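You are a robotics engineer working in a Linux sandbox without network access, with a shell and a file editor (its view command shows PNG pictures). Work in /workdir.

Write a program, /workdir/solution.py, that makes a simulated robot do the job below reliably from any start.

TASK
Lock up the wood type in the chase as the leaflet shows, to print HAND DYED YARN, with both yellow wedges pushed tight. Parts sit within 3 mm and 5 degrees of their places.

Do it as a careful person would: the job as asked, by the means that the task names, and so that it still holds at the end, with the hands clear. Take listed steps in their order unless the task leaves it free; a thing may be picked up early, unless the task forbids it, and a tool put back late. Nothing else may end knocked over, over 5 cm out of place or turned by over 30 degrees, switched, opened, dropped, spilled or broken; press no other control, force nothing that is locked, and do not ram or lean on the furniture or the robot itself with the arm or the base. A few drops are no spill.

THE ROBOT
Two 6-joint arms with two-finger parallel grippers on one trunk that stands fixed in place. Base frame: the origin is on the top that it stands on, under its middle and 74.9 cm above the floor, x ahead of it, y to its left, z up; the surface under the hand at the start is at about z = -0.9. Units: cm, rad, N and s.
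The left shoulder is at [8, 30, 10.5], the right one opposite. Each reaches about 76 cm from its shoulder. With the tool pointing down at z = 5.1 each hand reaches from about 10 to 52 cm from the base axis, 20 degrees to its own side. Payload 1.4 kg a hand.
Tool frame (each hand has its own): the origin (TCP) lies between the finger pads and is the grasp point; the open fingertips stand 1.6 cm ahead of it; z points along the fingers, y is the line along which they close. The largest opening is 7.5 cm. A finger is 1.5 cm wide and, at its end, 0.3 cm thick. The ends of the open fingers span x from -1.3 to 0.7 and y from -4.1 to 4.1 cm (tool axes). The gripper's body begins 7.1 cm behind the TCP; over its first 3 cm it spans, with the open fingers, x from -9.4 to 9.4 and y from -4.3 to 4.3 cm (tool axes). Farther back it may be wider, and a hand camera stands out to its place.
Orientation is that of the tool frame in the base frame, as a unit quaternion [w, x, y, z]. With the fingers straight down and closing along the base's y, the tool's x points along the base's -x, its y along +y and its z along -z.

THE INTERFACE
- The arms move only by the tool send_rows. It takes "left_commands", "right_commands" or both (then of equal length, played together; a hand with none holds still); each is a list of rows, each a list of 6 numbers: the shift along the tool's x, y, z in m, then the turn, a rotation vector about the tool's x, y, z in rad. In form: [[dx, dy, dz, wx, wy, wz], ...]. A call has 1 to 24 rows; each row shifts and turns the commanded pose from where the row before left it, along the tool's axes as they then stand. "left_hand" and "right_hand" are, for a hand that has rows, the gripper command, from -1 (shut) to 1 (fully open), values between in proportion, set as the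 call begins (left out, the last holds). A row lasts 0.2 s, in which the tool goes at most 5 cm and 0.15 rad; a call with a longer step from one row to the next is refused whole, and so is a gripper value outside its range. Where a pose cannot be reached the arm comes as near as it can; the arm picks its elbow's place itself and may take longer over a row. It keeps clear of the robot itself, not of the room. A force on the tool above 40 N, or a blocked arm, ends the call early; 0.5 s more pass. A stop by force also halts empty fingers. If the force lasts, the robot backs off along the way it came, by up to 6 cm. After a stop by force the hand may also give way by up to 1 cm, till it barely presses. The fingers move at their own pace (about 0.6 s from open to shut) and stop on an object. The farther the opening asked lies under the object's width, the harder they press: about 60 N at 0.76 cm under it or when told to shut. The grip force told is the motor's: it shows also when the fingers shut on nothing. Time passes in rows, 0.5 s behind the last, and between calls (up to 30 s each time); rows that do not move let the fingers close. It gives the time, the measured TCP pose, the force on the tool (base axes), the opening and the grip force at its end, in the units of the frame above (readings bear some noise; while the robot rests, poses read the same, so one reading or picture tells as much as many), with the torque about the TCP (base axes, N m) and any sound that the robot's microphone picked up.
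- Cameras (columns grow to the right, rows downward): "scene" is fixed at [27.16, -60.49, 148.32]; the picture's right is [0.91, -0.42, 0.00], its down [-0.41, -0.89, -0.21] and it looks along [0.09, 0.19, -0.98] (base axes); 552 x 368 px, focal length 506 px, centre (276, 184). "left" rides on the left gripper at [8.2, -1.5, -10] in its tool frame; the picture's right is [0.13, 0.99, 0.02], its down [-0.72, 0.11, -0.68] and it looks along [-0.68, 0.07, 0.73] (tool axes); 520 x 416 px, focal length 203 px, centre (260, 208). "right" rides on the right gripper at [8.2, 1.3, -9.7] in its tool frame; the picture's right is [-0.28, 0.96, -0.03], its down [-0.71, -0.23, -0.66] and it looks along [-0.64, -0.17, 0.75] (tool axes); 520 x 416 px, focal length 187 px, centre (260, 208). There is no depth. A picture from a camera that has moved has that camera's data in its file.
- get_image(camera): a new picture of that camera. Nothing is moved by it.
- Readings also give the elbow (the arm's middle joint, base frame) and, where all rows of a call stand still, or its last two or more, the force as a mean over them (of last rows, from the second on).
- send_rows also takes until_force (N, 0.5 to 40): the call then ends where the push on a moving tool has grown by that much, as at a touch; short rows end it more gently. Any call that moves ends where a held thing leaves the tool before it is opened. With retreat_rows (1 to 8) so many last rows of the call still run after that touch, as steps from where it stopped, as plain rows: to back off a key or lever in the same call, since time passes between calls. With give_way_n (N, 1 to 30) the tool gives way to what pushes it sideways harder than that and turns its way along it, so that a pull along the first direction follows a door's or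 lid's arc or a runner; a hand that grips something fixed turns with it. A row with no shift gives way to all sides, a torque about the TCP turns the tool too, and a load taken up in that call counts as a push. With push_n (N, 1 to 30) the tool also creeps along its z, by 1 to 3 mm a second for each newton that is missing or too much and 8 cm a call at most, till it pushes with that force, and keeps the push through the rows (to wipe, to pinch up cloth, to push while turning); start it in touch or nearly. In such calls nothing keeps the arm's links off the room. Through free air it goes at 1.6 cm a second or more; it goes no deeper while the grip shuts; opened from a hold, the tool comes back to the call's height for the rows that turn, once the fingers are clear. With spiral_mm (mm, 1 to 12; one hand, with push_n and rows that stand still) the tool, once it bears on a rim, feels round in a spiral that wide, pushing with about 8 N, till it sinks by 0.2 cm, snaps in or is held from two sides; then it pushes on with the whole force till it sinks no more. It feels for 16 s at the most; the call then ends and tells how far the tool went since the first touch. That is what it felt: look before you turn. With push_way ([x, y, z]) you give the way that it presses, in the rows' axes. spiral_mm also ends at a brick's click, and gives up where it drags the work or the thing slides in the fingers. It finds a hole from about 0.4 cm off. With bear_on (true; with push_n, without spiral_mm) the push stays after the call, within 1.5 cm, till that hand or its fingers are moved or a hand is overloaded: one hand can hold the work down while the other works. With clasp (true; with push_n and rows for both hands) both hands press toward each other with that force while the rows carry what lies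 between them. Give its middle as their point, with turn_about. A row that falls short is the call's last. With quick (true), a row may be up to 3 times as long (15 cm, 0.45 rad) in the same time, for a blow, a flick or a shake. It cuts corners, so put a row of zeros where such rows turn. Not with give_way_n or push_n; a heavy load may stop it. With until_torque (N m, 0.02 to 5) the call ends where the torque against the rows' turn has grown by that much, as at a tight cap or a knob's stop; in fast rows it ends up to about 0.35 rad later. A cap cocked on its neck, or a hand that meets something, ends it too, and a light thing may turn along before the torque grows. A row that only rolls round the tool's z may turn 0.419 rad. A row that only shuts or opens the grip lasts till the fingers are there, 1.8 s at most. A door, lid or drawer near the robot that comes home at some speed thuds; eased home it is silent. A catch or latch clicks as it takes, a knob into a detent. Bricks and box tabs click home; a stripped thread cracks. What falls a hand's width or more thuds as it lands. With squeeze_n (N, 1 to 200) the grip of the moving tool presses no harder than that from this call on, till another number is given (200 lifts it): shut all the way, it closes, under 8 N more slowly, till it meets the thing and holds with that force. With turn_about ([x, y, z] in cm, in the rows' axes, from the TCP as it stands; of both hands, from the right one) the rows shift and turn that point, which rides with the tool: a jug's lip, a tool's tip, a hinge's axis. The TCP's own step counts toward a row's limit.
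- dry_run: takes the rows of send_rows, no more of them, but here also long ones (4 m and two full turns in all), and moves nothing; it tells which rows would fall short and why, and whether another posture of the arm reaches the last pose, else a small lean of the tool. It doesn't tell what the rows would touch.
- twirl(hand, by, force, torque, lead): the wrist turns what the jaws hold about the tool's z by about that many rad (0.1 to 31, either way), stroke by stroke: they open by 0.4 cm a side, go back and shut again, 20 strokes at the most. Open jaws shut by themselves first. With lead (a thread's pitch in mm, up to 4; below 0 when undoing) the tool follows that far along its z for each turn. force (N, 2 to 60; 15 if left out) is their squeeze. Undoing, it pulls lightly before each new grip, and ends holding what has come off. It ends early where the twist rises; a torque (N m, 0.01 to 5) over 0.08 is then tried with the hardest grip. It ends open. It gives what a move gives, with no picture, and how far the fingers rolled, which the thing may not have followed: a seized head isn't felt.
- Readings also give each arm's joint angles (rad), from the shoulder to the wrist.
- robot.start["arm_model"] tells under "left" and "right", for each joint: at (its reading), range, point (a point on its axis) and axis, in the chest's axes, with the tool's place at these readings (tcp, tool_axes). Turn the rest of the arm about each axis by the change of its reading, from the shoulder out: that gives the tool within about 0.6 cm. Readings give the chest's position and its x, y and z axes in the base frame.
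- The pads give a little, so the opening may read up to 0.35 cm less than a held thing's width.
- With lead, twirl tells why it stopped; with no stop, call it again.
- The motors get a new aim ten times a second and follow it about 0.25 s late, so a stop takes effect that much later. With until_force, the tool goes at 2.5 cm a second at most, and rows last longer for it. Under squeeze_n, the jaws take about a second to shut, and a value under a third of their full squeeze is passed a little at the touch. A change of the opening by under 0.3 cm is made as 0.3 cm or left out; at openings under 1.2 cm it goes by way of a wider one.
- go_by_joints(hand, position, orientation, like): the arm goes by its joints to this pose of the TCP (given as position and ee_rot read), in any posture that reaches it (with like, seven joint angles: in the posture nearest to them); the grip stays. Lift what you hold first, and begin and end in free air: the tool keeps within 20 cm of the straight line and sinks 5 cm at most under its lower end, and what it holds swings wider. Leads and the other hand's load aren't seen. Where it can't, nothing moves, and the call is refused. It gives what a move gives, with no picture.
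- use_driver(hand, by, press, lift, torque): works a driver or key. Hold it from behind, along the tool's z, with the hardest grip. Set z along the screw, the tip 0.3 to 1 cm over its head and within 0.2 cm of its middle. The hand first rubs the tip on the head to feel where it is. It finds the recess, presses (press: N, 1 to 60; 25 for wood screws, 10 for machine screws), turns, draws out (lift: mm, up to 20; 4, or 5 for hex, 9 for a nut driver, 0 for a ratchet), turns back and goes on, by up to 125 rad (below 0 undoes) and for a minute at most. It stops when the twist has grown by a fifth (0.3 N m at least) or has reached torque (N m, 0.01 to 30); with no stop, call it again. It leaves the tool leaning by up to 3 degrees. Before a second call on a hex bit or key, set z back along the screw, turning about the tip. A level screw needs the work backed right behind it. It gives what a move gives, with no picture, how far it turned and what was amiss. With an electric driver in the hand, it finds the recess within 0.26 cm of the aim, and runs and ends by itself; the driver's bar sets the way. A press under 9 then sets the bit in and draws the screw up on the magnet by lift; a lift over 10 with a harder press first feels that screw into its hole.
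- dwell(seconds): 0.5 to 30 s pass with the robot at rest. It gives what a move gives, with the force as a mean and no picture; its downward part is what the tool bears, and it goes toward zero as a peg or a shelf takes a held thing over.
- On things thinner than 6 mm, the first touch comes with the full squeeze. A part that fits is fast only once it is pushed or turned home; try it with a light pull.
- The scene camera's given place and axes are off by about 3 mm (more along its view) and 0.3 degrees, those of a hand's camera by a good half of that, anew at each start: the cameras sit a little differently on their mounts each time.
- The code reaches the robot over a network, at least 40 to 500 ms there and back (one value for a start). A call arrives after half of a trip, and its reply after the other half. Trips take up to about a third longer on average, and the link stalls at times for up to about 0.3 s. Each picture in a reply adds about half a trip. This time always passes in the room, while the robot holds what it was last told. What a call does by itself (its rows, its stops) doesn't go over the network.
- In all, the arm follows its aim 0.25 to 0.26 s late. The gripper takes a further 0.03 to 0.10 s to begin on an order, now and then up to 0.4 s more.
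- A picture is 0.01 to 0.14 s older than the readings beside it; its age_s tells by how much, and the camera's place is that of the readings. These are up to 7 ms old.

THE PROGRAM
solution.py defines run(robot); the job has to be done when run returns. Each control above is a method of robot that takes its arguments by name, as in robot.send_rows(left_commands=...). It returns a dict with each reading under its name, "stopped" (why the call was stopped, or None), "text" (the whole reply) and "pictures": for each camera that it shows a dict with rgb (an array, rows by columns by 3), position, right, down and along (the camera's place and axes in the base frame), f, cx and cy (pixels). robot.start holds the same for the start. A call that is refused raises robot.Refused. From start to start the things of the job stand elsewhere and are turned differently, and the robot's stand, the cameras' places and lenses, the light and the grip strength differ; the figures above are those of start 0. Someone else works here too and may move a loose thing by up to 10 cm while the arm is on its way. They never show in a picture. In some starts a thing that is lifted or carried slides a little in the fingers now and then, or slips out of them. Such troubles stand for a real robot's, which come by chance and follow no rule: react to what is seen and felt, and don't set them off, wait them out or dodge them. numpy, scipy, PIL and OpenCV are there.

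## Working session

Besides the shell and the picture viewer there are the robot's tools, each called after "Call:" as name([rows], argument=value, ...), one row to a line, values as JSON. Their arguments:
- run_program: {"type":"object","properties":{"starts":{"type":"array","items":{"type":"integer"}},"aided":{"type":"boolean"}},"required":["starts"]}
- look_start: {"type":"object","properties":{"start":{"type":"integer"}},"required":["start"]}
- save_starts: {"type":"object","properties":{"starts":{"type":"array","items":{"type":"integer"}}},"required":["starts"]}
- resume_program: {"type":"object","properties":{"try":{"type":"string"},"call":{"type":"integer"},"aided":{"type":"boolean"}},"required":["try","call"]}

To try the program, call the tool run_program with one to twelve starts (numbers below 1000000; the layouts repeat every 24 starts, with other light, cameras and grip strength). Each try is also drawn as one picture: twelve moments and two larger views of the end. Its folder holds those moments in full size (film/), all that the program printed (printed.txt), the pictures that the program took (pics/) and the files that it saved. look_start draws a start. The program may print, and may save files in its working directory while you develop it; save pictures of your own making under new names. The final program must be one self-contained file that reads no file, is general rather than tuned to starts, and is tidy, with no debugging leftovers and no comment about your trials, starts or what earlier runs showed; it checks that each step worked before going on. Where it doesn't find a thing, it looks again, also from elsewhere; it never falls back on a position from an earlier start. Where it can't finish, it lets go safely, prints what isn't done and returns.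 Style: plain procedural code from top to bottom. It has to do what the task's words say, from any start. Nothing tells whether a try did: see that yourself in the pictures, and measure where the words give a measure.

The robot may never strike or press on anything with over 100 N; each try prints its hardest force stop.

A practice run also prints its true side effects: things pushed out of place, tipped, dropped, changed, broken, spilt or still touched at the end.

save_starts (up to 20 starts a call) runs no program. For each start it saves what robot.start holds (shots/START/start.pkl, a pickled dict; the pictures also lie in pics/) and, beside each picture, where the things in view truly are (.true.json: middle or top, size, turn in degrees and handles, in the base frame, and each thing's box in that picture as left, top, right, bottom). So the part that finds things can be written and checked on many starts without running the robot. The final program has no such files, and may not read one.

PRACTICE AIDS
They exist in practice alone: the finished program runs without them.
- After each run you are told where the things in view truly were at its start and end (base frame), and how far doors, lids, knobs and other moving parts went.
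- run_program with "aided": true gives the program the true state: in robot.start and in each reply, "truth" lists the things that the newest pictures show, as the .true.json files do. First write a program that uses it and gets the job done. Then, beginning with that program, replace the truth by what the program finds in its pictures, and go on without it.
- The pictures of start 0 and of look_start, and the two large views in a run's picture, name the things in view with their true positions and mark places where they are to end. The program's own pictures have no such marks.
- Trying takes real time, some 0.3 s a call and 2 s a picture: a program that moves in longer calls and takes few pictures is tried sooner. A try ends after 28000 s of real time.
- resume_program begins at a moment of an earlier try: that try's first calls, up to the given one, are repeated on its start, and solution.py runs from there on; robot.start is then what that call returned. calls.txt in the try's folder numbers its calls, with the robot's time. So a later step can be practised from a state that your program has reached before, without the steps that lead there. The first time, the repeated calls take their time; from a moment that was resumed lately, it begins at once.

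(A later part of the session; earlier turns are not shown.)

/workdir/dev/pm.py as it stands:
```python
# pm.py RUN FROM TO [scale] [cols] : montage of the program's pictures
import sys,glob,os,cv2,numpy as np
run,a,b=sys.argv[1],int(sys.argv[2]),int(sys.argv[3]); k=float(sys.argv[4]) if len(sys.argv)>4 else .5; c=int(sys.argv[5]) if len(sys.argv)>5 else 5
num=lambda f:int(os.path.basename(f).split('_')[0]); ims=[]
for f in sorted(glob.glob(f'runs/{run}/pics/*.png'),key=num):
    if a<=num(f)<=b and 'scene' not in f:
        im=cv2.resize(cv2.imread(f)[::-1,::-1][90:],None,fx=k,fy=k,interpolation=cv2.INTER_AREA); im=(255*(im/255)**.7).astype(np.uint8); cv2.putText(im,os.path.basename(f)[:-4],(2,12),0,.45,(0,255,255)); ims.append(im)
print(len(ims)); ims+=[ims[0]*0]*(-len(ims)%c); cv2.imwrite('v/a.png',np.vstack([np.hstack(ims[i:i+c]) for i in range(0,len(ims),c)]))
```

```bash
cd /workdir && cat src/p7_survey.py
```

```text
# ---------------------------------------------------------------- finding the leaflet and the chase

def leaflet_pairs(margin):
    """Pairs of points on and beside the leaflet, of which the first is the whiter."""
    panels = [(u, v) for u in (0.135, 0.375, 0.615, 0.855) for v in (0.43, 0.725)] + [(0.255, 0.16), (0.735, 0.16)] * 2
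    pairs = [[(u + side, v), (u, v)] for u, v in panels for side in (0.105, -0.105)]
    du, dv = margin / LEAFLET_WIDTH, margin / LEAFLET_HEIGHT
    pairs += [[(t, dv), (t, -dv)] for t in np.linspace(0.05, 0.95, 10)]
    for t in np.linspace(0.05, 0.95, 5):
        pairs += [[(du, t), (-du, t)], [(1 - du, t), (1 + du, t)], [(0.5 + t / 2, 1 - dv), (0.5 + t / 2, 1 + dv)]]
    u, v = np.reshape(pairs, (-1, 2)).T
    return apply(spin(0, -LEAFLET_LEAN), np.c_[(u - 0.5) * LEAFLET_WIDTH, 0 * u, v * LEAFLET_HEIGHT])


def chase_pairs(margin):
    """Pairs of points beside and on the chase, of which the first is the brighter."""
    pairs = []
    for edge in edge_points(rectangle(*OUTSIDE), 2.5, 0, 0, 0, 0):
        pairs += [[edge[:2] + margin * edge[2:4], edge[:2] - depth * edge[2:4]] for depth in (margin, 5)]
    pairs += [[(x, 10.2), (x + 7 * np.sign(x), 10.2)] for x in (-2.6, -2.2, -1.3, -0.5, 0.5, 1.3, 2.2, 2.6)]
    return np.c_[np.reshape(pairs, (-1, 2)), np.full(2 * len(pairs), 1.3)]


def soften(view):
    return Record(frame=camera_frame(view), f=view.f, centre=view.centre,
                  image=cv2.GaussianBlur(view.image, (0, 0), 1.3))


def pair_scores(views, channel, points, poses):
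    """How clearly the pairs differ in one colour, for each pose (x, y, yaw, size)."""
    frames = shift(0, 0, job.x[LEVEL]) @ at_spot(poses) @ scaled(poses[:, 3])
    contrasts = sightings = 0
    for view in views:
        values = sample(view.image, pixels(view, inverse(view.frame) @ frames, points))
        bright, dark = values[:, ::2], values[:, 1::2]
        seen = np.minimum(bright[..., 3], dark[..., 3]) > 0.99
        contrasts = contrasts + seen * np.tanh((bright[..., channel] - dark[..., channel]) / 0.35)
        sightings = sightings + seen
    return 2 * (contrasts / np.maximum(sightings, 1)).mean(1) / (1 + (sightings > 0).mean(1))


def refine_pose(views, channel, pairs, pose, margin):
    """Climbs to the pose at which the pairs differ most."""
    for step in (1, 1, 0.6, 0.6, 0.3, 0.3, 0.15, 0.1):
        poses = pose + lattice(*[[-1, 0, 1]] * 4) * [1, 1, 0.05, 0.04] * step
        poses[:, 3] = np.clip(poses[:, 3], 0.88, 1.14)
        pose = poses[pair_scores(views, channel, pairs(max(margin, step)), poses).argmax()]
    return pose


def likely_poses(views, channel, pairs, middle, reach, turn=360):
    """The poses round a middle at which the pairs differ most, and their scores."""
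    best = []
    for yaw in np.radians(np.arange(0, turn, 7.5)):
        poses = lattice(middle[0] + spread(reach[0], 2), middle[1] + spread(reach[1], 2), [yaw], [0.97, 1.07])
        scores = pair_scores(views, channel, pairs(1.3), poses)
        best.append((scores.max(), poses[scores.argmax()]))
    best.sort(key=lambda entry: -entry[0])
    poses = np.array([refine_pose(views, channel, pairs, pose, 0.5) for _, pose in best[:15]])
    return poses, pair_scores(views, channel, pairs(0.5), poses)


def find_leaflet(scenes, close_views):
    """The leaflet's pose. As an arm may hide much of it, it also counts that the hands' cameras show it, and that it
    faces something like the chase."""
    poses, scores = likely_poses(scenes, 2, leaflet_pairs, (48, 0), (42, 74))
    scores = scores + 0.7 * pair_scores(close_views, 2, leaflet_pairs(2), poses)
    fronts = lattice(spread(12, 2), spread(12, 2), np.arange(0, 1.5, 0.13))
    aside = 0.03 * np.maximum(length(fronts[:, :2]) - 6, 0)
    for i, pose in enumerate(poses):
        chases = np.c_[spot_of(at_spot(pose) @ shift(0, -21) @ at_spot(fronts)), np.ones(len(fronts))]
        scores[i] += 0.7 * (pair_scores(scenes, 0, chase_pairs(1.3), chases) - aside).max()
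    return poses[scores.argmax()]


FEET = [rectangle(7.4, 20.4) + [6, 30], rectangle(7.4, 20.4) + [6, -30], rectangle(9, 9)]


def set_fixtures(margin):
    """The solids that stay where they are: the leaflet with its prop, and the robot's feet."""
    width, height = LEAFLET_WIDTH * job.leaflet[3] + 3 * margin, LEAFLET_HEIGHT * job.leaflet[3] + 2 * margin
    depth = height * np.sin(LEAFLET_LEAN) + 1
    board = prism(rectangle(width, depth) + [0, depth / 2], -1, height * np.cos(LEAFLET_LEAN))
    board[0] = [0, -np.cos(LEAFLET_LEAN), np.sin(LEAFLET_LEAN), -margin]
    feet = [prism(foot, -1, 2.1) for foot in FEET]
    job.fixtures = np.array([board @ inverse(shift(0, 0, job.x[LEVEL]) @ at_spot(job.leaflet))] + feet)


# ---------------------------------------------------------------- finding the parts

def mosaic(views, top):
    """The edges of several views on one level plane, and the frame of its first pixel."""
    nadirs = np.round(apply(inverse(table_frame()), np.array([view.frame[:3, 3] for view in views]))[:, :2]).astype(int)
    corner, side = nadirs.min(0) - 30, 60 * GRAIN + 1
    total = np.zeros((*(np.ptp(nadirs, axis=0)[::-1] * GRAIN + side), 3), np.float32)
    aside = np.linspace(-30, 30, side) ** 2
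    for view, nadir in zip(views, nadirs):
        flat = flatten(view, table_frame() @ shift(*nadir), top, 30)
        height = flat.eye[2] - top
        weight = np.clip((view.f * height / (height ** 2 + aside + aside[:, None]) - 2.7) / 4, 0, 1)
        column, row = (nadir - nadirs.min(0)) * GRAIN
        total[row:row + side, column:column + side] += np.dstack([flat.field[..., 2:], flat.free]) * weight[..., None]
    return total[..., :2] / (total[..., 2:] + 0.1), table_frame() @ shift(*corner)


def proposals(views, shapes, taken):
    """The frames at which the top face of one of the shapes fits, outside the taken outlines, best first."""
    fields = {}
    for top in {shape.top for shape in shapes}:
        field, frame = mosaic(views, top)
        for outline in taken:
            cv2.fillConvexPoly(field, np.round((grown(outline, 0.35) - frame[:2, 3])
                                               * GRAIN / job.x[SIZE]).astype(np.int32), 0)
        fields[top] = cv2.GaussianBlur(field, (0, 0), 0.8)
    radius = max(length(shape.outline).max() for shape in shapes)
    half = int(radius * GRAIN) + 1
    best, best_yaw = np.zeros((2, field.shape[0] - 2 * half, field.shape[1] - 2 * half), np.float32)
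    for shape in shapes:
        edges = shape.edges[shape.edges[:, 5] > 0]
        doubled = (edges[:, 2] + 1j * edges[:, 3]) ** 2
        weights = 1 - (doubled * doubled.mean().conjugate()).real * (radius < 4)
        for yaw in np.linspace(0, shape.period, int(shape.period * radius / 0.55), endpoint=False):
            points, normals = (edges[:, [0, 2]] + 1j * edges[:, [1, 3]]).T * np.exp(1j * yaw)
            kernel = np.zeros((2 * half + 1, 2 * half + 1, 2), np.float32)
            np.add.at(kernel, tuple(np.round(np.array([points.imag, points.real]) * GRAIN + half).astype(int)),
                      np.c_[(normals ** 2).real, (normals ** 2).imag] * weights[:, None] / weights.sum())
            scores = cv2.matchTemplate(fields[shape.top], kernel, cv2.TM_CCORR)
            best_yaw[scores > best] = yaw
            best = np.maximum(best, scores)
    rows, columns = np.nonzero((best == cv2.dilate(best, np.ones((21, 21)))) & (best > 0.14))
    spots = np.c_[(columns + half) / GRAIN, (rows + half) / GRAIN, best_yaw[rows, columns]]
    return frame @ at_spot(spots[np.argsort(-best[rows, columns])[:300]])


def mean_colour(view, to_camera, points, unshaded=False):
    values = sample(view.image, pixels(view, to_camera, points))
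    weights = values[:, 3] * np.exp(3 * unshaded * values[:, 0])
    return weights @ values[:, :3] / (weights.sum() + 1e-9)


def tint_misfit(kind, colour, around):
    low, high = TINTS["letter" if kind in LETTERS else kind.split()[0]]
    tint = np.r_[colour[0], -np.diff(colour), (colour - around) @ [[1, 1], [0, 0], [0, -1]]]
    return min(0.7 * abs(tint - np.clip(tint, low, high)).sum(),
               0.02 if colour[2] > -0.1 else 0.08 if colour[1] > -0.1 else 0.25)


def oddness(kind, spot):
    """What speaks against a find: lying far from the chase, or being a block when all letters are known."""
    far = length(spot[:2] - job.middle) - 48
    return 0.015 * max(far, 0) + 0.1 * ("block" in kind and sum(thing.kind in LETTERS for thing in job.things) >= 14)


def close_ups(views, frame, shape):
    """The views that show the surroundings of a frame, flattened, latest first."""
    flats = []
    for view in views[::-1]:
        grain = sharpness(view, frame)
        if grain > 3 and sample(view.image, pixels(view, inverse(view.frame) @ frame, shape.face))[:, 3].mean() > 0.45:
            flat = flatten(view, frame, shape.top, abs(shape.outline).max(0) + 5)
            flat.view, flat.weight = view, min(grain / 4 - 0.6, 1.3)
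            flats.append(flat)
    return flats[:3] + sorted(flats[3:], key=lambda flat: -flat.weight)[:4]


def second_opinion(flat, kind, spot, score):
    """What to add to a match's score. A stick's edges end, unlike those of the table or of a patch of light.
    A letter stands on a block, which is yellower than its face."""
    shape = SHAPES[kind]
    if kind in FAMILIES[1]:
        return min(0.65 * score - match_scores(flat, shape, spot_of(at_spot(spot) @ shift([-6, 6])))[0].max(), 0)
    if kind not in LETTERS:
        return 0
    sides = np.repeat([0.22, -0.22], len(shape.edges))
    edges = np.tile(shape.edges, (2, 1))
    points = apply(at_spot(spot), np.c_[edges[:, :2] + sides[:, None] * edges[:, 2:4], 0 * sides])
    yellow = sample(flat.image, points[:, :2] * GRAIN + flat.half) @ [1, 0, -1, 0]
    block = match_scores(flat, shape.block, spot[None])[0][0]
    return 0.15 * min(unit(yellow - yellow.mean()) @ unit(sides) - 0.5, 0.25) + 0.3 * min(block - 0.35, 0.1)


def evidence(flats, kind, spot):
    """How well all the close-ups, and the latest alone, show a part near a spot."""
    shape, frame, results = SHAPES[kind], flats[0].frame, []
    ring = np.c_[shape.edges[:, :2] + 2 * shape.edges[:, 2:4], np.ones(len(shape.edges))]
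    for flat in flats:
        found, score, share = best_match(flat, shape, spot[None],
                                         edges_in_view(flat.view, shape, frame @ at_spot(spot))[1])
        to_camera = inverse(flat.view.frame) @ frame @ at_spot(found)
        results.append([max(2 * share - 0.9, 0) * flat.weight, score + second_opinion(flat, kind, found, score), *found,
                        *mean_colour(flat.view, to_camera, shape.face),
                        *mean_colour(flat.view, to_camera, ring, kind == "dark taper")])
    weights, values = np.array(results)[:, 0] + 1e-9, np.array(results)[:, 1:]
    finds = []
    for shares in (weights, np.clip(2.2 - np.cumsum(weights) + weights, 0, weights)):
        weight, mean = shares.sum(), shares @ values / shares.sum()
        spot = spot_of(frame @ at_spot(mean[1:4]))
        score = mean[0] * weight / (weight + 0.05) - tint_misfit(kind, mean[4:7], mean[7:]) - oddness(kind, spot)
        finds.append(Record(kind=kind, spot=spot, weight=weight, score=score))
    return finds


def identify(flats, kinds):
    """Which of the kinds the close-ups show best, and by how much it leads the next kind or way round. The latest
    close-ups alone may decide, as the part may be new there."""
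    guesses = []
    for kind in kinds:
        shape = SHAPES[kind]
        radius = length(shape.outline).max()
        for turn in np.arange(0, shape.period - 1, np.pi if radius > 4 else np.pi / 2):
            wide = 1.5 if radius > 4 else 1
            spots = lattice(spread(0.24 * radius * wide, 0.33 * wide), spread(0.2 * radius * wide, 0.28),
                            turn + spread(0.9 / radius * wide, 0.46 / radius))
            total = sum(flat.weight * np.multiply(*match_scores(flat, shape, spots)) for flat in flats)
            guesses.append((total.max(), kind, spots[total.argmax()]))
    guesses.sort(key=lambda guess: -guess[0])
    always, lately = (sorted(finds, key=lambda find: -find.score)
                      for finds in zip(*(evidence(flats, kind, spot)
                                         for _, kind, spot in guesses[:5 + len(kinds) // 4])))
    best, *others = lately if lately[0].score * lately[0].weight / 2.2 - 0.15 > always[0].score else always
    rivals = [find.score for find in others if best.kind in NEEDED or find.kind in NEEDED]
    best.lead, best.outline = best.score - max(rivals, default=0), footprint(best.kind, best.spot)
    best.others = others
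    return best


def footprint(kind, spot, margin=0):
    return apply(at_spot(spot), np.c_[grown(SHAPES[kind].outline * job.x[SIZE], margin), np.zeros(4)])[:, :2]


def overlap(first, second, share=0.2):
    """Whether more than a share of one of two four-sided outlines lies in the other."""
    if (first.min(0) > second.max(0)).any() or (second.min(0) > first.max(0)).any():
        return False
    u, v = lattice(*[np.linspace(0.04, 0.96, 13)] * 2).T
    blend = np.c_[(1 - u) * (1 - v), u * (1 - v), u * v, (1 - u) * v]
    return any((((blend @ a)[:, None] - b) * outward(b) @ [1, 1] < 0).all(1).mean() > share
               for a, b in ((first, second), (second, first)))


def discover(views, kinds, known):
    """The parts of these kinds that the views show beside the known things, best first."""
    taken = [footprint(thing.kind, job.x[thing.slot[:3]]) for thing in known] + FEET + job.phantoms
    frames = proposals(views, [SHAPES[kind] for kind in kinds], taken)
    frames = [near for near in frames[distance_to(job.fixtures[0], frames[:, :3, 3]) > -0.5]
              if not any(overlap(footprint(kinds[0], spot_of(near)), other) for other in taken)]
    finds = [identify(flats, kinds) for near in frames[:min(8 + 2 * len(views), 45)]
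             if (flats := close_ups(views, near, SHAPES[kinds[0]]))]
    kept = []
    for find in sorted(finds, key=lambda find: -find.score):
        if not any(overlap(find.outline, other) for other in taken):
            # the shadow or the side of another thing can pass for a part
            find.score -= 0.1 * any(overlap(footprint(find.kind, find.spot, 0.5), other, 0.01) for other in taken)
            taken += [find.outline] * int(find.score > 0.4)
            kept.append(find)
    return sorted(kept, key=lambda find: -find.score)


def discover_letters(view):
    """Adds the letters that a view shows for the first time, or more clearly as another letter."""
    sure = [thing for thing in job.things if thing.kind not in LETTERS or thing.seen == job.looks and thing.score > 0.6]
    matches = []
    for find in discover([view], LETTERS, sure):
        rivals = [thing for thing in job.things if overlap(find.outline, footprint(thing.kind, job.x[thing.slot[:3]]))]
        if find.score > 0.48 and all(find.score > thing.score + 0.02 for thing in rivals):
            for thing in rivals:
                forget(thing)
            thing = new_thing(find.kind, find.spot, 4, find.score)
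            matches.append((thing, shape_frame(thing)))
    view.frame = None
    correct(view, matches)
    view.frame = camera_frame(view)


def go_over(views):
    """Learns from views once more, with what is known by now."""
    now = [arm.q for arm in job.arms]
    for view in views:
        note_joints(view.arm, view.q)
        view.frame = None
        take_in(view)
    for arm, q in zip(job.arms, now):
        note_joints(arm, q)


def upright_kind(thing):
    return thing.kind.split(" fallen")[0]


def lacking(kind):
    return NEEDED.count(kind) - sum(upright_kind(thing) == kind for thing in job.things)


def take_stock(views, families=FAMILIES, but=None):
    """Adds the things that the views show beside the known ones. Returns the finds that want a closer look."""
    doubtful = []
    for kinds in families:
        faint = []
        finds = discover(views, kinds, [thing for thing in job.things if thing is not but])
        sticks = kinds == FAMILIES[1]
        for find in sorted(finds, key=lambda find: -find.score - sticks * 2 * min(find.lead, 0.1)):
            if sticks and lacking(find.kind) <= 0:  # in hard light one stick may look like another
                for other in find.others[::-1]:
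                    if lacking(other.kind) > 0 and other.score > max(find.score - 0.15, 0.47):
                        find.kind, find.spot, find.lead = other.kind, other.spot, 0
            wanted = lacking(find.kind) > 0
            sure = find.score > 0.55 and find.weight > 1.2 and find.lead > 0.04
            if wanted:
                well_read = find.kind in LETTERS and len(views) > 22 and find.weight > 3 and find.lead > 0.05
                enough = 0.38 if well_read else 0.45
            else:
                enough = 0.55 if find.kind in NEEDED else 0.37 if find.kind in LETTERS else 0.45
            if find.score > enough and find.weight > 0.4:
                lay(new_thing(find.kind, find.spot, 0.3, find.score), find.spot)
                doubtful += [find] * (not sure and (find.kind in NEEDED or find.kind[0] == "O"))
            elif find.score > (0.3 if wanted else 0.4):
                faint.append(find)
        doubtful += faint[:2 * sum(lacking(kind) for kind in kinds if lacking(kind) > 0)]
    return sorted(doubtful, key=lambda find: -find.score)


# ---------------------------------------------------------------- looking about

def random_postures():
    """Postures with the hand a little above the parts, to look from or to go by."""
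    q = job.chance.uniform([-2.5, -0.6, 0.55, -1.3, -0.7, -1.95], [2.5, 1.5, 2.7, 0.45, 0.7, 1.95], (100000, 6))
    q[:, 3] += np.pi - q[:, 1] - q[:, 2]
    q = q[slack(q) > 0.05]
    hands = links(job.arms[0], q)[3][:, :3, 3]
    far = length(hands[:, :2] - job.arms[0].base[:2, 3]) > 60
    return q[(hands[:, 2] > 9) & (hands[:, 2] < 28) & (far | (job.chance.random(len(q)) < 0.4))]


def view_quality(arm, postures, points):
    """From 0 to about 1.5: how well the arm's camera would show each point from each posture."""
    cameras = true_links(arm, postures, job.x)[3] @ arm.mount
    free = sample(arm.window, pixels(arm.lens, inverse(cameras), points))[..., 0]
    rays = cameras[:, None, :3, 3] - points
    grain = arm.lens.f * rays[..., 2] / (rays ** 2).sum(-1)
    return free * np.interp(grain, [3.5, 7, 12], [0, 1, 1.5])


def look_from_best(choices):
    """Goes to the best posture that has a clear way and looks. choices holds (arm, postures, their worth)."""
    ranked = []
    for arm, postures, worth in choices:
        worth = (worth * (arm.side * postures[:, 0] > -1.5) * (1 if arm.at_work else 0.6)
                 / (1 + 0.08 * length(postures - arm.q)))
        best = np.argsort(-worth)[:400]
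        points, radii = arm_balls(arm, true_links(arm, postures[best], job.x), 7.5)
        safe = (clearance(arm, postures[best], 7.5) > 2.5) & ((points[..., 2] - radii).min(1) > job.x[LEVEL] + 6.5)
        ranked += [(worth[i], arm, postures[i]) for i in best[safe] if worth[i] > 0]
    for _, arm, posture in sorted(ranked, key=lambda entry: -entry[0])[:18:3]:
        try:
            travel(arm, posture, None if arm.held else 7.5)
            return look(arm)
        except Trouble:
            note("look failed")
            recover(arm)
    return None


def look_closely(spot, views=(), apart=8, side=(0, 0, 1), arms=None):
    """A close view of a spot, if there is one, from one side and so far apart from the given views."""
    target = np.r_[spot[:2], job.x[LEVEL] + 2]
    earlier = np.reshape([view.frame[:3, 3] for view in views], (-1, 3))
    choices = []
    for arm in arms or job.arms:
        eyes = (links(arm, job.postures)[3] @ arm.mount)[:, :3, 3]
        quality = view_quality(arm, job.postures, target + lattice([-3, 0, 3], [-3, 0, 3], [0])).mean(1)
        facing = np.maximum(unit(eyes - target) @ side, 0) ** (3 - 2 * side[2])
        choices.append((arm, job.postures, quality * facing * cdist(eyes, earlier).min(1, initial=apart)))
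    return look_from_best(choices)


def read_letter(thing, views):
    """Which letter the views show where a known one lies; None if they do not show that spot."""
    known, flats = job.things, close_ups(views, shape_frame(thing), thing.shape)
    job.things = [other for other in known if other is not thing]
    find = identify(flats, LETTERS) if flats else None
    job.things = known
    return find


def contradicts(find, thing):
    if find is None or find.score < 0.4 or find.lead < 0.06 * (lacking(thing.kind) >= 0):
        return False
    return find.kind != thing.kind or abs(wrap(find.spot[2] - job.x[thing.slot[2]], thing.shape.period)) > 0.6


def read_again(thing):
    """Decides from several sides which letter a block bears, and which way round it lies."""
    views = []
    for _ in range(3):
        views += filter(None, [look_closely(job.x[thing.slot[:3]], views)])
    find = read_letter(thing, views)
    note("read again", thing.kind, job.x[thing.slot[:3]], find and (find.kind, find.spot, find.score, find.lead))
    if contradicts(find, thing):
        forget(thing)
        thing = new_thing(find.kind, find.spot, 0.3, find.score)
        lay(thing, find.spot)
    thing.certain = True


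def scene_view(reply=None):
    """The scene camera's view, new or from a reply, with the arms left out."""
    view = new_view((reply or job.robot.get_image(camera="scene"))["pictures"]["scene"], None)
    free, to_camera = np.ones(view.image.shape[:2], np.uint8), inverse(view.frame)
    for arm in job.arms:
        points, radii = arm_balls(arm, links(arm, arm.q), arm.gap)
        for middle, radius in zip(pixels(view, to_camera, points), view.f * radii / apply(to_camera, points)[:, 2]):
            cv2.circle(free, middle.round().astype(int).tolist(), int(abs(radius)) + 1, 0, -1)
    view.image[..., 3] = free
    return view


def sweep(middle, radius):
    """Yields view after view of the table round a middle, each of what is least seen so far. Places at which the
    scene camera shows something come first."""
    scene = scene_view()
    colours = scene.image[..., :3]
    busy = length(cv2.GaussianBlur(colours, (0, 0), 1.5) - cv2.GaussianBlur(colours, (0, 0), 5))
    ground = lattice(spread(radius, radius / 14), spread(radius, radius / 14), [0])
    ground = ground[length(ground) <= radius] + [*middle, job.x[LEVEL] + 2]
    behind = (apply(inverse(at_spot(job.leaflet)), ground)[:, 1] > 0) & (distance_to(job.fixtures[0], ground) < 1)
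    ground = ground[~behind & (cdist(ground[:, :2], [arm.base[:2, 3] for arm in job.arms]).min(1) < 80)]
    busy = sample(cv2.dilate(busy, np.ones((15, 15)))[..., None], pixels(scene, inverse(scene.frame), ground))[:, 0]
    unseen = np.interp(busy, [0.1, 0.25], [0.15, 1]) / (1 + (length(ground[:, :2] - middle) / (0.85 * radius)) ** 8)
    options = []
    for arm in job.arms:
        postures = job.postures[length(links(arm, job.postures)[3][:, :2, 3] - middle) < 45][:4000]
        options.append((arm, postures, view_quality(arm, postures, ground).clip(0, 1)))
    while view := look_from_best([(arm, postures, quality @ unseen) for arm, postures, quality in options]):
        unseen = unseen * (1 - 0.8 * view_quality(view.arm, view.q[None], ground)[0].clip(0, 1))
        yield view


def begin(robot):
    job.robot, job.chance, job.looks = robot, np.random.default_rng(0), 0
    job.x, job.cov, job.things = np.zeros(0), np.zeros((0, 0)), []
    job.steps, job.failed, job.phantoms, job.lost = leaflet_steps(), [], [], []
    new_states([-0.45, 1], [0.5, 0.05])
    job.arms = [new_arm("left", 1, robot.start), new_arm("right", -1, robot.start)]
    job.postures = random_postures()
    for arm in job.arms:
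        arm.lens = new_view(robot.start["pictures"][arm.name], arm)
        arm.window = cv2.erode(arm.lens.image[..., 3], np.ones((31, 31)), borderValue=0)[..., None]


def label_scores(views, poses):
    """How much redder than the wall beside it the chase's HEAD label would be, for each pose."""
    frames = shift(0, 0, job.x[LEVEL]) @ at_spot(poses) @ scaled(poses[:, 3])
    points = lattice([-2.8, -2, 2, 2.8, -7, -4.6, 4.6, 7], [10.17], [WALL_TOP])
    values = np.array([sample(view.image, pixels(view, inverse(view.frame) @ frames, points)) for view in views])
    redness, seen = values[..., 0] - values[..., 1], values[..., 3].min(2) > 0.99
    contrasts = np.tanh((redness[..., :4].mean(2) - redness[..., 4:].max(2)) / 0.4).clip(0)
    return (contrasts * seen).sum(0) / (seen.sum(0) + 0.5)


def find_chase(views, middle, reach):
    """The chase's spot: roughly by its dark shape, which a shadow may widen, and then by its label too."""
    poses, scores = likely_poses(views, 0, chase_pairs, middle, (reach, reach), 90)
    x, y, yaw, _ = poses[(scores - 0.01 * length(poses[:, :2] - middle[:2])).argmax()]
    best = []
    for turn in lattice(np.arange(4) * np.pi / 2, spread(0.28, 0.04)).sum(1):
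        poses = lattice(x + spread(3.2, 0.4), y + spread(3.2, 0.4), [yaw + turn], [job.x[SIZE]])
        scores = pair_scores(views, 0, chase_pairs(0.5), poses) + label_scores(views, poses)
        best.append((scores.max(), *poses[scores.argmax(), :3]))
    return np.array(max(best)[1:])


def take_bearings(arm, views):
    """Learns an arm's errors. If it has taken few of the views, it adds some of the letters nearest to it."""
    own = [view for view in views if view.arm is arm]
    spots = sorted((job.x[thing.slot[:2]] for thing in job.things), key=lambda spot: length(spot - [30, 30 * arm.side]))
    for spot in spots[:max(5 - len(own), 0)]:
        if view := look_closely(spot, own, 16, arms=[arm]):
            own.append(view)
            views.append(view)
    sight_fingers(arm, [arm.lens] + own)


def survey():
    """Finds the leaflet, so as to keep clear of it, then the chase and the parts."""
    scenes, close_views = [soften(scene_view(job.robot.start))], [soften(arm.lens) for arm in job.arms]
    job.leaflet = find_leaflet(scenes, close_views)
    set_fixtures(2)
    park_both()
    scenes.append(soften(scene_view()))
    job.leaflet = find_leaflet(scenes, close_views)
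    set_fixtures(2)
    front = (at_spot(job.leaflet) @ shift(0, -23))[:2, 3]
    middle = job.middle = find_chase(scenes, front, 20)[:2]
    note("leaflet", job.leaflet, "chase", middle)
    views, round_trip = [], sweep(middle, 55)
    for view in islice(round_trip, 20):
        views.append(view)
        discover_letters(view)
    for arm in job.arms:
        take_bearings(arm, views)
    go_over(views)
    soft = [soften(view) for view in views]
    job.leaflet = refine_pose(soft + scenes, 2, leaflet_pairs, job.leaflet, 0.4)
    set_fixtures(0.5)
    job.chase = new_thing("chase", find_chase(soft + scenes, front, 20), 0.3)
    job.middle = job.x[job.chase.slot[:2]]
    note("leaflet", job.leaflet, "chase", job.x[job.chase.slot[:3]], job.x[:2])
    checked = []
    for attempt in range(5):
        for thing in job.things:
            if thing is not job.chase:
                forget(thing)
        doubtful = [find for find in take_stock(views) if all(length((find.spot - spot)[:2]) > 3 for spot in checked)]
        note("stock", len(views), [k for k in set(NEEDED) if lacking(k)], [(f.kind, f.spot[:2].round(), round(f.score, 2), round(f.weight, 1), round(f.lead, 2)) for f in doubtful])
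        complete = all(lacking(kind) <= 0 for kind in NEEDED)
        go_over(views[-20:])
        if complete and not doubtful or attempt == 4:
            break
        for find in doubtful[:5]:
            checked.append(find.spot)
            for _ in range(2):
                views += filter(None, [look_closely(find.spot, views)])
        views += islice(round_trip, 0 if complete else 6)
    job.easy = easy_ground()
    job.ground = np.vstack([job.x[thing.slot[:2]] for thing in job.things] + FEET)
    note("things", *[f"{t.kind}:{t.score:.2f}" for t in job.things])
```

```bash
cd /workdir && cat dev/h.py; sed -n 344,362p runs/058_start409/calls.txt | cut -c1-150; ls runs/058_start409/pics | sed -n 150,200p | tr '\n' ' '
```

```text
import os; os.environ['OMP_NUM_THREADS']='1'; os.environ['OPENBLAS_NUM_THREADS']='1'
import glob,pickle,time,sys,json
sys.path.insert(0,'/workdir/dev')
from u import grid,truth
for _f in sorted(glob.glob('/workdir/src/p*.py')): exec(compile(open(_f).read(),_f,'exec'))
np.set_printoptions(precision=2,suppress=True,linewidth=170)
def kind_of(t): return t['name'][7].upper() if 'letter' in t['name'] else dict(i='chase',f='strip',d='dark taper',r='red taper',w='wedge').get(t['name'][0],t['name'])
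YAW0={'dark taper':180}
def true_things(layout,L=()):
    T={}
    for t in [t for l in L for t in l['r'].get('truth',[])]+[t for s in range(layout%24,60,24) for c in('scene','left','right') for t in json.load(open(f'/workdir/shots/{s}/pics/000_{c}.true.json'))['things']]:
        if not any(k[0]==t['name'] and np.hypot(k[1]-t['centre'][0],k[2]-t['centre'][1])<.5 for k in T): T[(t['name'],*t['centre'][:2])]=t
    T=[t for t in T.values() if 'leaflet' not in t['name']]; c=[t for t in T if 'chase' in t['name']][0]; s=sum(c['size'][:2])/42.38
    z=np.mean([[t['foot_top_z'][0],t['foot_top_z'][1]-SHAPES[kind_of(t)].top*s,t['centre'][2]-SHAPES[kind_of(t)].top*s/2] for t in T])
    return [(kind_of(t),np.r_[t['centre'][:2],np.radians(t['yaw']+YAW0.get(kind_of(t),0))]) for t in T],s,z
def fake(start):
    job.x=np.zeros(0); job.cov=np.zeros((0,0)); job.things=[]; new_states([-.4,1],[.6,.05])
    job.arms=[new_arm('left',1,start),new_arm('right',-1,start)]; job.scene_bracket=new_errors([.3,.3,.005,.5,.005,.005]); job.fixtures=np.zeros((0,6,4)); job.looks=0
RUNS=[('008_start24',24),('008_start5',5),('008_start17',17),('005_start13',13),('004_start3',3)]
def rgbof(flat): return np.clip((np.exp(flat.image[...,:3])-.12)*255*flat.image[...,3:],0,255).astype(np.uint8)
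def overlay(view,k=1.5,rot=True):
    im=cv2.resize(view.rgb,None,fx=k,fy=k,interpolation=cv2.INTER_CUBIC)
    im[cv2.resize(cv2.morphologyEx(view.image[...,3],cv2.MORPH_GRADIENT,np.ones((2,2))),im.shape[1::-1])>.4]=(0,0,255)
    for t in job.things:
        fr=shape_frame(t); p,sh=edges_in_view(view,t.shape,fr,t)
        for u in pixels(view,inverse(camera_frame(view))@fr,p[sh]):
            if abs(u).max()<3000: cv2.circle(im,tuple(np.round(((u+.5)*k-.5)*16).astype(int)),10,(0,255,0) if t.seen==job.looks else (0,200,255),-1,cv2.LINE_AA,4)
    return np.ascontiguousarray(im[::-1,::-1]) if rot else im
def note(*a): print(*[f"{v:.2f}" if isinstance(v, float) else v for v in a])
def load(run):
    f=open(glob.glob(f'/workdir/runs/{run}')[0]+'/log.pkl','rb'); st=pickle.load(f); L=[]
    if isinstance(st,tuple): return st
    while f.peek(1): L.append(pickle.load(f))
    return st,L
def pic(l):
    k,p=next(iter(l['r']['pictures'].items())); return {**p,'rgb':cv2.imdecode(p['rgb'],1)}
class Stub:
    """kinematics only"""
    class Refused(Exception): pass
    def __init__(s,start): s.start=start; s.r={k:v for k,v in start.items()}; s.r.update(stopped=None,text=''); s.rows=0; s.calls=0
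    def setq(s,arm,q): s.r[arm.name+'_joint angles']=[-arm.side*q[0],q[1],0,q[2],q[3],np.pi/2+arm.side*q[4],arm.side*q[5]]
    def get_image(s,camera): return dict(pictures={camera:s.start['pictures'][camera]},text='')
    def send_rows(s,**kw):
        s.calls+=1
        for arm in job.arms:
            if arm.name+'_commands' in kw:
                T=links(arm,arm.aim)[3]; rows=np.array(kw[arm.name+'_commands']); s.rows+=len(rows)
                assert len(rows)<=24 and length(rows[:,:3]).max()<.05 and length(rows[:,3:]).max()<.15 and np.isfinite(rows).all()
                for r in rows:
                    S=shift(*r[:3]*100); S[:3,:3]=Rotation.from_rotvec(r[3:]).as_matrix(); T=T@S
                s.setq(arm,solve_joints(arm,T))
                if arm.name+'_hand' in kw: s.r[arm.name+'_finger_gap']=s.gap(arm,3.75*(kw[arm.name+'_hand']+1))
        return dict(s.r)
    def gap(s,arm,g): return g
def truths(L,upto=None):
    """latest true spot of everything, from an aided log"""
    T=[]
    for l in L[:upto]:
        for t in l.get('r',{}).get('truth',[]):
            k=kind_of(t); sp=np.r_[t['centre'][:2],np.radians(t['yaw']+YAW0.get(k,0))]
            if not any(k==a and length((sp-b)[:2])<.3 for a,b in T): T.append((k,sp))
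    return T
def logged_views(L):
    for l in L:
        if 'r' not in l: continue
        if l['name']!='get_image':
            if 'right_joint angles' in l['r']: take_readings(l['r'])
        elif l['kw']['camera']!='scene': yield new_view(pic(l),job.arms[l['kw']['camera']=='right'])
def nearest(T,kind,spot):
    k,sp=min(T,key=lambda t:length((t[1]-spot)[:2])); d=spot-sp; d[2]=np.degrees(wrap(d[2],SHAPES[k].period)); return k,d
def colour_map(views,mid,R=52,res=4,marks=True):
    P=lattice(spread(R,1/res)[::-1],spread(R,1/res),[0])[:,[1,0,2]]+[*mid,job.x[LEVEL]+2]; n=int(np.sqrt(len(P))); S=np.zeros((len(P),3)); W=np.zeros(len(P))+1e-6; G=np.zeros(len(P))
    for v in views:
        uv=pixels(v,inverse(v.frame),P); r=v.frame[:3,3]-P; g=v.f*r[:,2]/(r**2).sum(1)*(sample(v.image,uv)[:,3]>.99); w=g**4; S+=sample(v.rgb,uv)*w[:,None]; W+=w; G=np.maximum(G,g)
    im=(S/W[:,None]*np.where(G>4,1,.6)[:,None]).reshape(n,n,3).astype(np.uint8).copy()
    for t in job.things if marks else []:
        p=(apply(shape_frame(t),np.c_[t.shape.outline,np.zeros(4)])[:,:2]-mid)*[res,-res]+n//2; cv2.polylines(im,[(p*16).astype(np.int32)],True,(0,255,0),1,cv2.LINE_AA,4); cv2.putText(im,t.kind[:2],tuple(p.max(0).astype(int)),0,.35,(0,255,255))
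    return im
def at_call(st,L,i):
    """job as it was just before log entry i was made (estimates only)"""
    job.robot=Record(start=st); job.x=np.zeros(0); job.cov=np.zeros((0,0)); new_states([0,1],[1,1]); job.arms=[new_arm('left',1,st),new_arm('right',-1,st)]; job.looks=0; job.chance=np.random.default_rng(0)
    r=[m['r'] for m in [dict(r=st)]+L[:i] if 'right_joint angles' in m.get('r',{})][-1]
    for a in job.arms: a.q=a.aim=a.parked=joint_readings(a,r); a.gap=r[a.name+'_finger_gap']
    job.x=L[i]['x'].copy(); job.cov=np.zeros((len(job.x),)*2); job.fixtures=np.array([prism(f,-1,2.1) for f in FEET[-1:]+FEET])
    job.things=[Record(kind=k,shape=SHAPES[k.split(' fallen')[0]],slot=s,holder=None,score=0,misses=0,seen=0,seated=bool(job.x[s[3]])) for k,s,f,h in L[i]['things'] if not h]
def framed_views(st,L,a,b):
    V=[]
    for i in range(a,min(b,len(L)-1)):
        if L[i]['name']=='get_image' and L[i]['kw']['camera']!='scene' and 'x' in L[i+1]:
            at_call(st,L,i+1); v=new_view(pic(L[i]),job.arms[L[i]['kw']['camera']=='right']); v.call=i+1
            job.cov[v.arm.wobble,v.arm.wobble]=WOBBLE**2; take_in(v); V.append(v)
    return V
def snapshot(run,call,postures=False):
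    import zlib
    S=pickle.load(open(f'/workdir/runs/{run}/snaps.pkl','rb')); n=max(k for k in S if k<=call)
    vars(job).update(pickle.loads(zlib.decompress(S[n]))); job.chance=np.random.default_rng(0)
    for t in job.things: vars(t).setdefault('seated',bool(job.x[t.slot[3]])); SHAPES.setdefault(t.kind,t.shape)
    if postures: job.postures=random_postures()
    return n
def cases(run):
    f=open(f'/workdir/runs/{run}/cases.pkl','rb')
    while f.peek(1): yield Record(run=run,**pickle.load(f))
def case_truth(c):
    T=[t for l in c.truth for t in l if kind_of(t)==c.kind]
    t=min(T,key=lambda t:length(np.array(t['centre'][:2])-c.middle),default=None)
    return t if t and length(np.array(t['centre'][:2])-c.middle)<14 else None
def case_views(c):
    snapshot(c.run,c.call); V=[]
    for d in c.views:
        a=job.arms[d['arm']=='right']; g=a.gap; a.gap=d['gap']; v=new_view(dict(f=d['f'],rgb=d['rgb'],cx=d['centre'][0]+.5,cy=d['centre'][1]+.5),a); v.frame=d['frame']; a.gap=g; V.append(v)
    return V
344 857.5 s get_image
345 862.8 s send_rows
346 863.6 s go_by_joints
347 863.7 s get_image
348 866.8 s send_rows
349 868.6 s send_rows
350 870.4 s send_rows
351 872.1 s send_rows
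352 872.2 s get_image
353 875.1 s send_rows
354 876.9 s send_rows
355 878.7 s send_rows
356 880.9 s send_rows
357 883.8 s send_rows
358 889.0 s send_rows
359 889.1 s get_image
360 891.9 s send_rows
361 893.7 s send_rows
362 895.5 s send_rows
301_right.png 312_right.json 312_right.png 314_right.json 314_right.png 316_right.json 316_right.png 322_right.json 322_right.png 325_right.json 325_right.png 334_right.json 334_right.png 337_right.json 337_right.png 345_right.json 345_right.png 348_right.json 348_right.png 353_right.json 353_right.png 364_right.json 364_right.png 371_right.json 371_right.png 379_right.json 379_right.png 381_right.json 381_right.png 387_right.json 387_right.png 390_right.json 390_right.png 396_right.json 396_right.png 403_right.json 403_right.png 408_right.json 408_right.png 422_right.json 422_right.png 425_right.json 425_right.png 428_right.json 428_right.png 433_right.json 433_right.png 435_right.json 435_right.png 437_right.json 437_right.png 
```

```bash
cd /workdir && python dev/pm.py 058_start409 379 437 1.0 3
```

```text
13
```

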